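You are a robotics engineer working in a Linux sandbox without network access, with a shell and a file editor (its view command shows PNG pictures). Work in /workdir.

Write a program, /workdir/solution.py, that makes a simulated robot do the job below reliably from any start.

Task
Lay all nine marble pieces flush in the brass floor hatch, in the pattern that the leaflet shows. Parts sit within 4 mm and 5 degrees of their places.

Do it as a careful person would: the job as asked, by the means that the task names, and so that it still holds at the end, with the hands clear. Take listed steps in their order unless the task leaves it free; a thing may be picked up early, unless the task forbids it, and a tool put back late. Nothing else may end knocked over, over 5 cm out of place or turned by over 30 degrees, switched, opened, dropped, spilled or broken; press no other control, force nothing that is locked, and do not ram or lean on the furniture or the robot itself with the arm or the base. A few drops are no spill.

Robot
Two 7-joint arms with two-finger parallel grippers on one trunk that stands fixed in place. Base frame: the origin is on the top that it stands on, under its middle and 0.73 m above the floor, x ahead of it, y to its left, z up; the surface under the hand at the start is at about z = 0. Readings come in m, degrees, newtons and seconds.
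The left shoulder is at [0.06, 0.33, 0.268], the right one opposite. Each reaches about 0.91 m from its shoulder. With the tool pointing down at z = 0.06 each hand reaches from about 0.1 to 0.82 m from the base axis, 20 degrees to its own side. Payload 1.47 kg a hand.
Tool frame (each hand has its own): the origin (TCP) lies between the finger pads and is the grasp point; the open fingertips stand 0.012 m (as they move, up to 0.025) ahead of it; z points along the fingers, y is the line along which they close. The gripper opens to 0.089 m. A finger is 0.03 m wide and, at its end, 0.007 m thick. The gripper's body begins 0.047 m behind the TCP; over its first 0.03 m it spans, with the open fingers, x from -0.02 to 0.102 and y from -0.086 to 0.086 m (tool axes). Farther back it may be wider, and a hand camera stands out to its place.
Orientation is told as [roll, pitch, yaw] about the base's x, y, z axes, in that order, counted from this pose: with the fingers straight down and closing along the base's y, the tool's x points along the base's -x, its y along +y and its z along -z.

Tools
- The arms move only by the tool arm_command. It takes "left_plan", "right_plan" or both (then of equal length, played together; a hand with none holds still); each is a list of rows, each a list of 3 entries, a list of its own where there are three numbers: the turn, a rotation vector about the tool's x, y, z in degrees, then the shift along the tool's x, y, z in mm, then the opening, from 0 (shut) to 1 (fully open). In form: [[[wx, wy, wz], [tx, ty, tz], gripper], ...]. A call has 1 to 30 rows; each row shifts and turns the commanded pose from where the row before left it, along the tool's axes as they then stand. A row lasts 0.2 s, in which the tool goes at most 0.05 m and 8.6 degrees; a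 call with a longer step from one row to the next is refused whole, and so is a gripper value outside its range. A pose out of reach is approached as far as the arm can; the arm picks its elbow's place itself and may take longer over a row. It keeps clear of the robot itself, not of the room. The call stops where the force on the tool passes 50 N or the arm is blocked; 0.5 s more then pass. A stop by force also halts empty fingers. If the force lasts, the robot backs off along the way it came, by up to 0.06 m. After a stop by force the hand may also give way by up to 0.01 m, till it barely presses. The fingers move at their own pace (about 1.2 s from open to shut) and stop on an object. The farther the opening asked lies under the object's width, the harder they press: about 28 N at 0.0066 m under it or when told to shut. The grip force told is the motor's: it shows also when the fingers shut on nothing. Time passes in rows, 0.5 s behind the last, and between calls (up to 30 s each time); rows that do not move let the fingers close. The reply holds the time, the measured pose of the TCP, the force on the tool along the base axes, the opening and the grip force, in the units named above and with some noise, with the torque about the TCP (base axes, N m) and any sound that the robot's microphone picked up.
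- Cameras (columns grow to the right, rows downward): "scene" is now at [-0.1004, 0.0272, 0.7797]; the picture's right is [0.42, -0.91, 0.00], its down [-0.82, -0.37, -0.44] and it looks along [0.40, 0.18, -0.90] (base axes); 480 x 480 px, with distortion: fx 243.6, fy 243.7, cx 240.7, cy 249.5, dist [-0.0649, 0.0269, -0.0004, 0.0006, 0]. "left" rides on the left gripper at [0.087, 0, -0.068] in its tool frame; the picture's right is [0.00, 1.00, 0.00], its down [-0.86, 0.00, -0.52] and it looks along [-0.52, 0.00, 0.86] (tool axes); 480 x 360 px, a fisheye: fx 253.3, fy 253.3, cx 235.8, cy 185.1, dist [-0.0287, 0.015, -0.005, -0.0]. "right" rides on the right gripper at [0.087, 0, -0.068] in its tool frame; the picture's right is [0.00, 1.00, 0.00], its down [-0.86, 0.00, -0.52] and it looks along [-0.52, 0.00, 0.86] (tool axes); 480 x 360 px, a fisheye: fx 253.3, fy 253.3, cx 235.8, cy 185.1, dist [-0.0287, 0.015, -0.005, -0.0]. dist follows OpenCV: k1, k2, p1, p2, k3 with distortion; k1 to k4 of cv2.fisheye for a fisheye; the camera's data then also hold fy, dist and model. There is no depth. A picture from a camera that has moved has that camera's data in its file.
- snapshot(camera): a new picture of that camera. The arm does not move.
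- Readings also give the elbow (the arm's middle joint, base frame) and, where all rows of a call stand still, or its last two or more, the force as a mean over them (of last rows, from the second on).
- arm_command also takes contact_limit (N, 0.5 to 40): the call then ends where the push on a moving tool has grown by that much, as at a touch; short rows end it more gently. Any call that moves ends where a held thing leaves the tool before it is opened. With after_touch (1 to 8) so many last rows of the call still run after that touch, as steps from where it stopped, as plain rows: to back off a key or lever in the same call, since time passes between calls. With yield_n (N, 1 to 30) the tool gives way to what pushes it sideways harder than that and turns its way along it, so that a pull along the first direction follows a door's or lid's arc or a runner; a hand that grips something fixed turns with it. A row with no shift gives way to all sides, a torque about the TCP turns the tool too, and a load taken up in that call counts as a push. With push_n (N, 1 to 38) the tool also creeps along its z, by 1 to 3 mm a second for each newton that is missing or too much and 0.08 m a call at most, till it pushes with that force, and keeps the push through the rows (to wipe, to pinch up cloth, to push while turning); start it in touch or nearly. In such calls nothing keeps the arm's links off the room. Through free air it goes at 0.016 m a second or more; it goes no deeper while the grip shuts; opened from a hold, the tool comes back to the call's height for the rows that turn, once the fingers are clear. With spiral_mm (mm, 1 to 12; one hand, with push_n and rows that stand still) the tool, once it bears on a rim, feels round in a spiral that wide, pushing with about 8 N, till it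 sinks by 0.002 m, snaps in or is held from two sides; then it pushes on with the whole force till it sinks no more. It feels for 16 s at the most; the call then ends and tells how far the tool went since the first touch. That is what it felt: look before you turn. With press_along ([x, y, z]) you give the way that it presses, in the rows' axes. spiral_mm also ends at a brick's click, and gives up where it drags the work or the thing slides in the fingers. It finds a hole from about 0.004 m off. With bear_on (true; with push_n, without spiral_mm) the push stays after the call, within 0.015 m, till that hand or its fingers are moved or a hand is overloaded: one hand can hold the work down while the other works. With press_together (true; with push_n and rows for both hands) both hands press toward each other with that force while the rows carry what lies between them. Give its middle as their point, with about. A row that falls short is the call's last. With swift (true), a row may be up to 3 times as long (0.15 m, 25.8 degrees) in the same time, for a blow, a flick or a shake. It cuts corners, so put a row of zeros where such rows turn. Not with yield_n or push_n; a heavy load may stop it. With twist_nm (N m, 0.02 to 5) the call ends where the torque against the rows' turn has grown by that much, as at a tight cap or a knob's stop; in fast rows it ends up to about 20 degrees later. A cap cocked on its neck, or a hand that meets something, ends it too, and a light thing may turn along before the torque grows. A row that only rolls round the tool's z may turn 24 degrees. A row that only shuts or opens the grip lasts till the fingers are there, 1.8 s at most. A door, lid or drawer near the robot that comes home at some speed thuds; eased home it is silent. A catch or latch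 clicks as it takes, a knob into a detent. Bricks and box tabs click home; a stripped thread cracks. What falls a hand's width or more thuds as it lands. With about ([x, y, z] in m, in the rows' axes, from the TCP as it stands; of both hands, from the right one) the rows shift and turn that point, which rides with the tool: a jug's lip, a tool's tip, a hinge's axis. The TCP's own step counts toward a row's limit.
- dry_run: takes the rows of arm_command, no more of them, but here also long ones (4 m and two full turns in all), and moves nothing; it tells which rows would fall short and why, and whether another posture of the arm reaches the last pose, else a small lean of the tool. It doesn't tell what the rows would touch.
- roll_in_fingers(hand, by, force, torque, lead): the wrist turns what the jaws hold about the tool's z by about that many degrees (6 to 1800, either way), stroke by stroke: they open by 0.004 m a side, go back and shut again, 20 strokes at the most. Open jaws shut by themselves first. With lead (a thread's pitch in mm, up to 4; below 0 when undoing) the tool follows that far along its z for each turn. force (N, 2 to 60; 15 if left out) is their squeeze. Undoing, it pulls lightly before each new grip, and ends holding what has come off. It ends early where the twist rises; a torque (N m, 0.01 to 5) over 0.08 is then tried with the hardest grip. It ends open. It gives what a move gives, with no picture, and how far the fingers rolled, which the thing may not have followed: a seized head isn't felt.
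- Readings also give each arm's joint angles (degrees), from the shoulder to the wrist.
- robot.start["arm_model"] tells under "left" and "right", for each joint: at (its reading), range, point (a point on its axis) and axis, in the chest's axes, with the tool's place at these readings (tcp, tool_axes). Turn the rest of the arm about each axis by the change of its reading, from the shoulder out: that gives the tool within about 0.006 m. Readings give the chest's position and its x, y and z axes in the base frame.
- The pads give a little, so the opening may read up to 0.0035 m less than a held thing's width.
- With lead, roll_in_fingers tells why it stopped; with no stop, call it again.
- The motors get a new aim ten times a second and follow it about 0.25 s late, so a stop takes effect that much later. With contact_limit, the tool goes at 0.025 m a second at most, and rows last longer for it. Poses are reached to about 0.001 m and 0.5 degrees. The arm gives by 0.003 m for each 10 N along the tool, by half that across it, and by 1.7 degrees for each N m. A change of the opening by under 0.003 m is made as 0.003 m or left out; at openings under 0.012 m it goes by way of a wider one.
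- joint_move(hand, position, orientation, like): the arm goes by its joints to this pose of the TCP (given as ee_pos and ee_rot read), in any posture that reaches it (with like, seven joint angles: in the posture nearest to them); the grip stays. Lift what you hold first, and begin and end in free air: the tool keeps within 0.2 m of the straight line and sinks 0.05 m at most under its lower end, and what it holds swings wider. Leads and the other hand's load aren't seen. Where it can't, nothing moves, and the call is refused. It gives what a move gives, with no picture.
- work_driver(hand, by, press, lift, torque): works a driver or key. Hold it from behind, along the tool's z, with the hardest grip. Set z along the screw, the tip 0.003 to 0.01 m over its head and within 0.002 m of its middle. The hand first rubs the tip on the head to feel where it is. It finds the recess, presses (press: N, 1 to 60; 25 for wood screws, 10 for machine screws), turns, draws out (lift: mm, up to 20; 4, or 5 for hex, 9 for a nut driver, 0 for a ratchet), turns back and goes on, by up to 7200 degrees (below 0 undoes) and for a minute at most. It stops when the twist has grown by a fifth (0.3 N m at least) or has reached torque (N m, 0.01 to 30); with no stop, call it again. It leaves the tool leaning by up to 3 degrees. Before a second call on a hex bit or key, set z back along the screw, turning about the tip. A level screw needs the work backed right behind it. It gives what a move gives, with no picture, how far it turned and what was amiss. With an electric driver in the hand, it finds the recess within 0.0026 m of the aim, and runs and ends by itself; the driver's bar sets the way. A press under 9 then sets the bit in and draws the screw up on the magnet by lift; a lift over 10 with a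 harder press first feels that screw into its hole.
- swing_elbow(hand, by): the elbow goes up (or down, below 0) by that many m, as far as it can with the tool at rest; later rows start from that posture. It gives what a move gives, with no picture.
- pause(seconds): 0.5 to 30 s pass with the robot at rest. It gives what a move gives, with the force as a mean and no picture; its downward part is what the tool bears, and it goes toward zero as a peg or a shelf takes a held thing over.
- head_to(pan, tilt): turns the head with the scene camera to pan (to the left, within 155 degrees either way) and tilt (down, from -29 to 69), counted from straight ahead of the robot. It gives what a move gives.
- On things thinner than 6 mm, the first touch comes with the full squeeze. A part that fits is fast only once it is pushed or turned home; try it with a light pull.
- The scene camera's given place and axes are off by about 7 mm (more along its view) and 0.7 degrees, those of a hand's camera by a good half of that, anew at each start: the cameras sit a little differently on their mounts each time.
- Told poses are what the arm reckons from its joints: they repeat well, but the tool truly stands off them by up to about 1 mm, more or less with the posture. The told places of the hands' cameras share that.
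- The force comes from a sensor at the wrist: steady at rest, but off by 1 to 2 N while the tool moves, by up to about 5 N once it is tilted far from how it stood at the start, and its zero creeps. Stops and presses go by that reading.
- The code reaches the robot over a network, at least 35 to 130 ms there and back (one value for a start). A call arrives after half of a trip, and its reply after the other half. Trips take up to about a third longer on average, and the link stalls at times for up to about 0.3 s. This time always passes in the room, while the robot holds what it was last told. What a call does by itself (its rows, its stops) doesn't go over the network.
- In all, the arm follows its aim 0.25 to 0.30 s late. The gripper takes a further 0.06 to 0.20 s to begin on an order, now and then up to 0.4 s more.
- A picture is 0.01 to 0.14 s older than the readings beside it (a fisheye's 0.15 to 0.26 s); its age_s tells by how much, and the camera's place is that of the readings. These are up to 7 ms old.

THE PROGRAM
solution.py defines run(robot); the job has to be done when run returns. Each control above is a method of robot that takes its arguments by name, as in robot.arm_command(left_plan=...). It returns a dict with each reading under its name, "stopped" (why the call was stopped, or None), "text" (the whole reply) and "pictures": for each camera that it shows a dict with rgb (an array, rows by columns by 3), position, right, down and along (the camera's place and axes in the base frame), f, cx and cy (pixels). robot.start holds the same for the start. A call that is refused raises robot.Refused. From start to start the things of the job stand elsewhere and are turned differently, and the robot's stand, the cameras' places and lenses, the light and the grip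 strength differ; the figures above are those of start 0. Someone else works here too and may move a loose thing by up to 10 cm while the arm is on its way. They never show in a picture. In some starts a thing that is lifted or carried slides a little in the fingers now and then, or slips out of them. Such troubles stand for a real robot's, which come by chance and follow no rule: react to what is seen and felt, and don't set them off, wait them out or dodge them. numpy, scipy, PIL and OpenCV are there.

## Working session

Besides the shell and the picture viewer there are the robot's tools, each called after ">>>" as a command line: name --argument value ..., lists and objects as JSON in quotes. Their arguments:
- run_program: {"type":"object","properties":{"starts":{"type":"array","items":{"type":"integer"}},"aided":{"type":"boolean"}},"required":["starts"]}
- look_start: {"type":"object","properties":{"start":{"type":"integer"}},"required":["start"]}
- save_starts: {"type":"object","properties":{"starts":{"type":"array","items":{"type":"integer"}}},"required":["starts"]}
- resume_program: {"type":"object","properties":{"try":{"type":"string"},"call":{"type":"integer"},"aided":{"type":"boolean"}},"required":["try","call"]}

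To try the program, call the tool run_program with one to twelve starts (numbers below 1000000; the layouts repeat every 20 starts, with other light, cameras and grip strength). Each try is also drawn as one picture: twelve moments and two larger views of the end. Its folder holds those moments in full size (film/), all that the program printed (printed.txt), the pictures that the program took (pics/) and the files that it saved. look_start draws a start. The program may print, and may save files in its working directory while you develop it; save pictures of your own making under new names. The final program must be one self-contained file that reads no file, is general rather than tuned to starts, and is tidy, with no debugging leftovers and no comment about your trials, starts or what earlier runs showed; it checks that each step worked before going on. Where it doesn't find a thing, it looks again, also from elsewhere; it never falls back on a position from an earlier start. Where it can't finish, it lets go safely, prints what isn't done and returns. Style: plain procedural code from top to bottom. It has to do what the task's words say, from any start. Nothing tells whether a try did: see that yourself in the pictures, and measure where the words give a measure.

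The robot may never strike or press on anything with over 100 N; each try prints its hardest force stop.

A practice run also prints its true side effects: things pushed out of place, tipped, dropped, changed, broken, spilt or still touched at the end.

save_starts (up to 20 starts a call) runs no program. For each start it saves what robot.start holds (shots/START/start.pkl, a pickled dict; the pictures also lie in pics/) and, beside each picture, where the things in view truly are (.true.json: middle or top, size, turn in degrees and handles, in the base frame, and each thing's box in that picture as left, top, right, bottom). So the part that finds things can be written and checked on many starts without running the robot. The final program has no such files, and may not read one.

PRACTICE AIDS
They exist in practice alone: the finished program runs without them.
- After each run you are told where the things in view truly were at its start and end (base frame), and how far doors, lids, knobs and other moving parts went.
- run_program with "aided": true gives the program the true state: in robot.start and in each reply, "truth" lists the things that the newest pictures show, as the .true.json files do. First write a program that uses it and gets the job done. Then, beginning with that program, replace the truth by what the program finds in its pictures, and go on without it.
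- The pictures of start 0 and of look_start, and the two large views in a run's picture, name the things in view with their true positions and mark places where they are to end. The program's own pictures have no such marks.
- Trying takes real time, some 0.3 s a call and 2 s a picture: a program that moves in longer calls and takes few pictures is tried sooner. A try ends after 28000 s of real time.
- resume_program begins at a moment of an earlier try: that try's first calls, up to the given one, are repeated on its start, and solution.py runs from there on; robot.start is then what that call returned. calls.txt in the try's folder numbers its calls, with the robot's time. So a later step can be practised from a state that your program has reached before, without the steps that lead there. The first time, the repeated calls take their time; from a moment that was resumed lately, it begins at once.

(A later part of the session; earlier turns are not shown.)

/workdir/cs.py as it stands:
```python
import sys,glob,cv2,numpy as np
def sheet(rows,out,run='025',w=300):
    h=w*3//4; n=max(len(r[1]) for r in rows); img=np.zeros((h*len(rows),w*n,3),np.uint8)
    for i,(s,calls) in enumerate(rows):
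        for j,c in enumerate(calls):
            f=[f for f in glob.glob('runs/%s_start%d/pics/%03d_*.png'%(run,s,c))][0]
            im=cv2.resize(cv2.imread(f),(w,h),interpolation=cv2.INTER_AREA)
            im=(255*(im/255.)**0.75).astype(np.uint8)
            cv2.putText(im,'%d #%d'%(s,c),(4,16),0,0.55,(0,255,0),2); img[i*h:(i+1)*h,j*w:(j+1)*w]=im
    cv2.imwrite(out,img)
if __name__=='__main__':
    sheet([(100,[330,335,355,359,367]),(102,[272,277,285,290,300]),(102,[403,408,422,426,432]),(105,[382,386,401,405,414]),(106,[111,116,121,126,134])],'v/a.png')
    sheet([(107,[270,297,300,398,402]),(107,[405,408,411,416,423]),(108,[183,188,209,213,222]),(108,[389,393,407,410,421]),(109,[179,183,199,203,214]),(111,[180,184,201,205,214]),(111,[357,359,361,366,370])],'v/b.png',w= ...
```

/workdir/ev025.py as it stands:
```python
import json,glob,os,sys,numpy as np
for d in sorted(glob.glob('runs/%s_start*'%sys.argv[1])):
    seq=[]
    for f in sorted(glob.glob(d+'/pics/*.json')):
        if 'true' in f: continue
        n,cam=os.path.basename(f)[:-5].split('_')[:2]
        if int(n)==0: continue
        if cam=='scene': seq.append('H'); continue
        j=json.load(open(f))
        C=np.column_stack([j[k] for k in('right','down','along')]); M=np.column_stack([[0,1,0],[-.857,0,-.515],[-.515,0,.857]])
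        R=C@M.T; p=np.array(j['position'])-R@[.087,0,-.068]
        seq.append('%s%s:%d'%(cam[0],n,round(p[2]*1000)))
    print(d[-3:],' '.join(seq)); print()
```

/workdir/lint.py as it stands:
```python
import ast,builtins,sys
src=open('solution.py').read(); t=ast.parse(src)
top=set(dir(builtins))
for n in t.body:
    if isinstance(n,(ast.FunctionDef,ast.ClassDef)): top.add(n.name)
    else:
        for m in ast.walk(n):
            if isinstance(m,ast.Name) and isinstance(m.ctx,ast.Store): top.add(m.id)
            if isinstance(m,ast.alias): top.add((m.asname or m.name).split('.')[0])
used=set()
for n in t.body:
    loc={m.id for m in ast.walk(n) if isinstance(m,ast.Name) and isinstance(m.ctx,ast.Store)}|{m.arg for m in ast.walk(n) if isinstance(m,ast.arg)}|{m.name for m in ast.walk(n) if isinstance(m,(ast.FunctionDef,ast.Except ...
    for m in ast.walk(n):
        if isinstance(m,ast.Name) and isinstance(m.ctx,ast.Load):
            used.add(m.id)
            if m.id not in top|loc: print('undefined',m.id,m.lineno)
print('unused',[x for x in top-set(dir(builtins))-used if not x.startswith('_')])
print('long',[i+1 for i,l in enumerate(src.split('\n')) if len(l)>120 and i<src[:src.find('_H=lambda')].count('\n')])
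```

View /workdir/v/a.png

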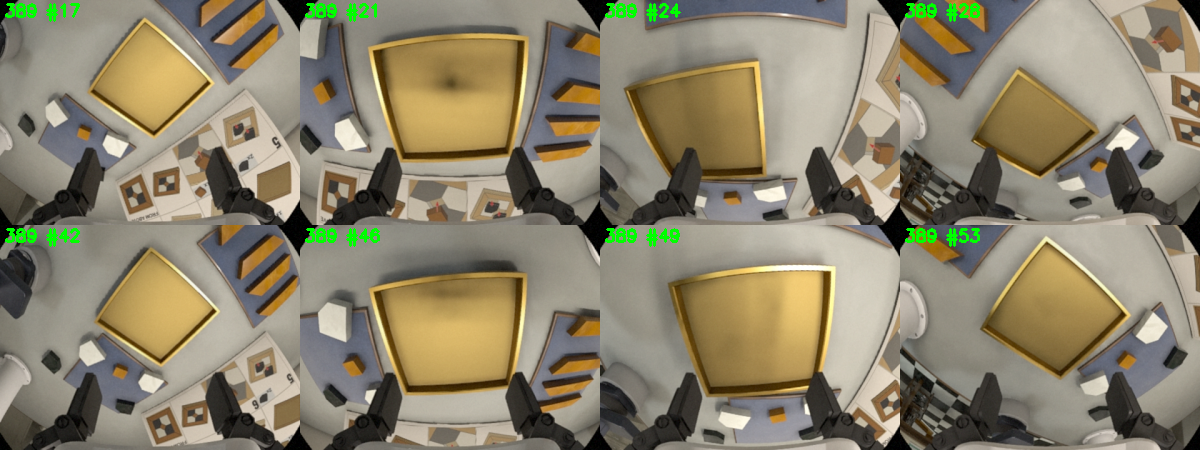

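```bash
cd /workdir && python3 - <<'E'
import glob,cv2,numpy as np
def sheet(items,out,cols,w=260):
    h=w*3//4; rows=-(-len(items)//cols); img=np.zeros((h*rows,w*cols,3),np.uint8)
    for k,(s,c) in enumerate(items):
        f=glob.glob('runs/04[56]_start%d/pics/%03d_*.png'%(s,c))[0]
        im=cv2.resize(cv2.imread(f),(w,h),interpolation=cv2.INTER_AREA); im=(255*(im/255.)**0.75).astype(np.uint8)
        cv2.putText(im,'%d #%d'%(s,c),(4,16),0,0.55,(0,255,0),2); i,j=divmod(k,cols); img[i*h:(i+1)*h,j*w:(j+1)*w]=im
    cv2.imwrite(out,img)
P=[(301,238,246),(309,115,124),(309,170,179),(309,313,322),(309,371,379),(309,424,438),(310,376,381),(312,337,346),(313,152,161),(318,356,365),(365,149,158),(389,228,237),(389,360,369),(389,379,388),(305,215,227)]
sheet([(s,c) for s,*cs in P for c in cs],'v/b.png',6)
E
python3 ev025.py 045 | grep -E '^(302|305|309)' | sed 's/.*:2[56][09] //' ; python3 ev025.py 046 | grep -E '^(314|342|365)' | sed 's/.*:2[56][09] //'
```

```text
l075:150 l077:111 l079:76 l088:74 l090:59 l092:59 l115:149 l117:110 l119:80 l126:74 l129:57 l150:149 l153:110 l155:80 l162:74 l164:58 l197:150 l199:114 l201:81 l212:74 l215:58 l237:149 l240:113 l242:78 l248:71 l250:54 l281:140 l284:100 l286:70 l292:73 l294:54 r326:148 r328:108 r330:77 r336:72 r338:59 r363:148 r365:107 r367:78 r373:70 r375:55 r407:140 r409:99 r411:70 r421:71 r424:59 r437:149 r439:113 r441:80 r446:53 r449:72 r451:57 r464:131 r467:130 r470:130
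l072:261 l076:170 l080:170 l085:150 l087:111 l090:80 l097:73 l100:57 l121:150 l123:111 l125:80 l133:74 l135:56 l157:142 l159:104 l161:77 l177:150 l180:110 l182:80 l192:74 l194:58 l215:143 l227:170 l230:170 l234:144 l237:102 l239:72 l247:74 l249:57 l268:148 l270:112 l272:78 l285:72 l287:54 l311:146 l313:111 l315:78 l322:73 l324:54 l348:148 l350:108 l352:78 l359:72 l361:54 l413:140 l415:103 l417:70 l424:72 l426:56 l428:56 r453:143 r455:105 r457:77 r486:145 r488:106 r491:76 r503:147 r505:108 r507:77 r514:70 r516:54 r530:150 r532:113 r534:79 r539:51 r542:74 r544:56 r557:130 r560:130 r563:129
r420:149 r422:108 r424:77 l438:150 l441:170 l444:170 l447:148 l449:109 l451:78 l458:72 l460:56 r485:136 r487:99 r489:69 r498:72 l531:149 l533:101 l535:70 l541:72 l543:59 l557:150 l559:113 l561:80 l565:52 l568:75 l570:57 l584:130 l587:130 l590:130
l075:151 l077:111 l079:79 l086:74 l089:59 l110:150 l113:110 l115:81 l123:72 l125:58 l145:151 l148:110 l150:80 l157:73 l159:57 l192:149 l194:109 l197:81 l208:73 l210:57 l234:147 l236:111 l238:78 l245:71 l247:55 l271:142 l274:105 l276:75 l286:71 l288:55 l321:146 l323:108 l325:78 l332:72 l334:56 r359:135 r361:98 r363:69 r376:139 r378:100 r380:70 r387:69 r389:55 r402:151 r404:109 r407:80 r410:149 r412:110 r414:79 r418:51 r421:73 r423:57 r438:129 r441:130 r444:130
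l077:150 l079:110 l082:81 l090:74 l092:58 l113:151 l115:110 l118:80 l125:74 l128:58 l149:149 l152:110 l154:80 l161:72 l163:57 l196:148 l198:111 l201:80 l212:74 l214:57 l239:148 l241:108 l243:78 l250:72 l252:55 l277:149 l279:107 l281:78 l289:71 l291:55 l316:146 l318:108 l321:78 l330:72 l332:56 r369:140 r372:140 r388:136 r390:97 r392:70 r405:148 r407:107 r409:78 r416:69 r418:56 r432:150 r434:110 r437:80 r441:51 r444:73 r446:58 r461:130 r464:129 r467:129
l075:150 l077:110 l080:79 l087:75 l090:58 l108:150 l111:110 l113:80 l121:74 l123:57 l145:142 l147:102 l149:77 l158:170 l162:170 l166:150 l169:109 l171:80 l178:74 l180:57 l200:151 l202:110 l204:80 l214:75 l216:57 l236:148 l238:108 l240:78 l247:72 l249:56 l273:147 l276:111 l278:78 l289:72 l291:55 l315:147 l318:107 l320:79 l326:71 l328:56 r388:142 r390:104 r406:135 r409:140 r411:100 r413:70 r423:72 r425:56 r438:150 r440:113 r442:79 r447:51 r450:73 r452:56 r461:74 r463:58 r478:130 r481:130 r484:129
```

View /workdir/v/b.png

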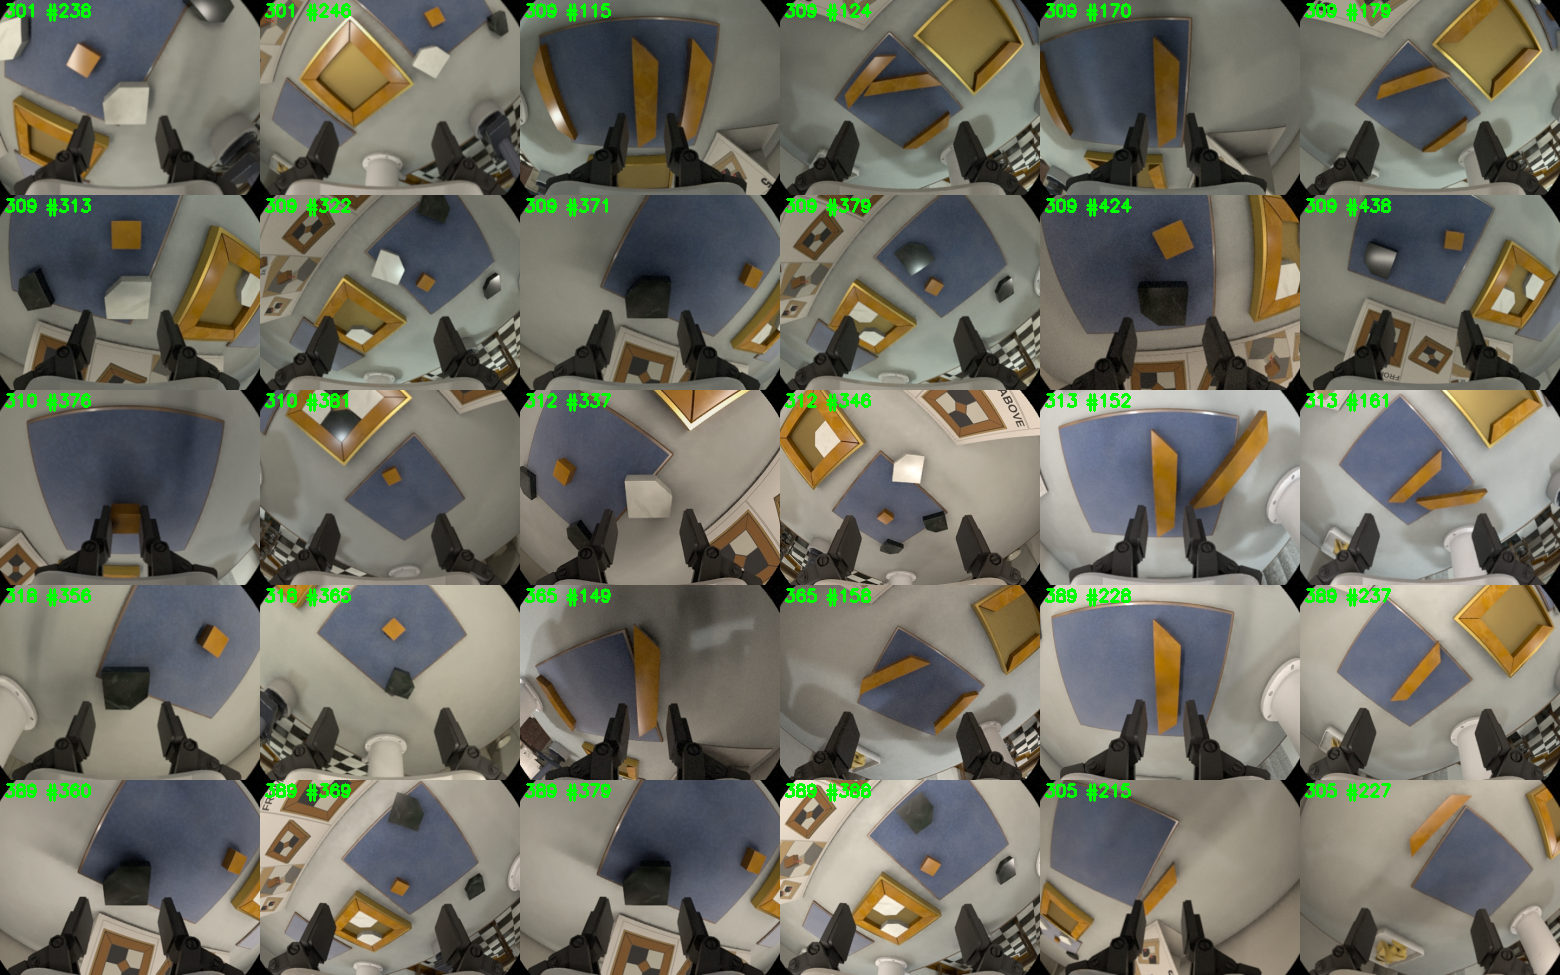

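```bash
cd /workdir && python3 - <<'E'
from cs import sheet
sheet([(302,[281,294,326,338,363]),(302,[375,407,421,424,464])],'v/a.png',run='045',w=280)
E
python3 lint.py; grep -nE "^import|^from|open\(|pickle|truth|imwrite|print\(" solution.py | cut -c1-150; grep -niE "trial|start [0-9]|debug|todo|earlier run" solution.py; cmp solution.py runs/045_start300/solution.py && cmp solution.py runs/046_start389/solution.py && echo "same file as tried"
```

```text
unused ['run']
long []
5:import itertools
7:import cv2
8:import numpy as np
9:from scipy.spatial.transform import Rotation
565:def footprint(kind, T):
572:    return any(gap_between(footprint(kind, T), footprint(k, other)) < -6 * MM and T[2, 3] < other[2, 3] + 6 * MM
772:        print("The arm keeps its posture:", refusal)
1165:def hatch_footprint():
1280:    things = [footprint(k, T) for k, T in known["loose"]] + [hatch_footprint()]
1286:                room = min(gap_between(footprint(kind, T), other) for other in things)
1287:                if room > 22 * MM and lies_firm(footprint(kind, T)):
1657:    astray = [i for i, (k, T) in enumerate(known["loose"]) if gap_between(footprint(k, T), hatch_footprint()) < -3 * MM]
1714:        print("The robot refused a call:", refusal)
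1718:        print("Not done: the hatch or the leaflet was not found, and no piece is laid.")
1720:        print("Not done: these pieces are not laid:", ", ".join(PLACES[place][1] for place in empty_places()))
1722:        print("All nine pieces are laid.")
same file as tried
```

View /workdir/v/a.png

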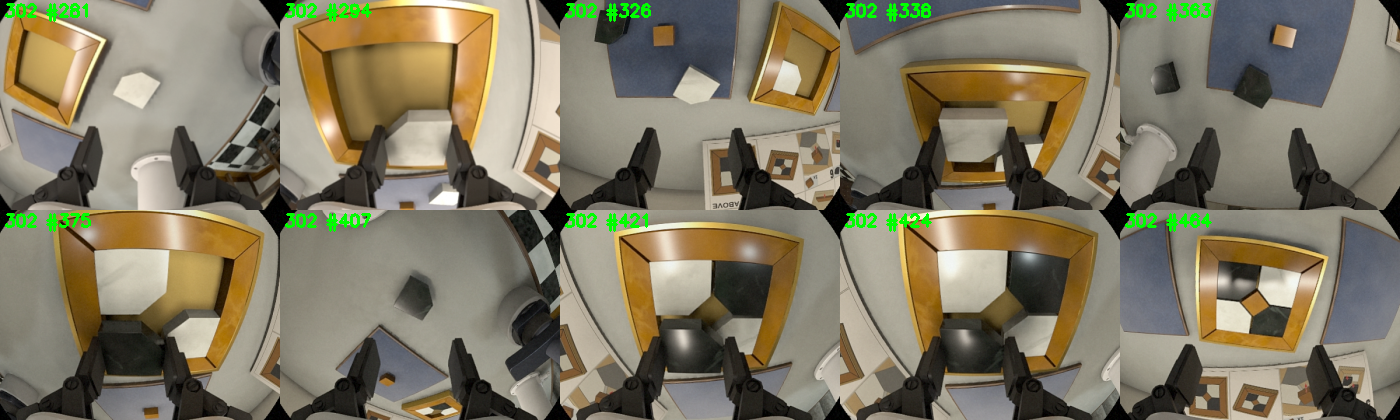

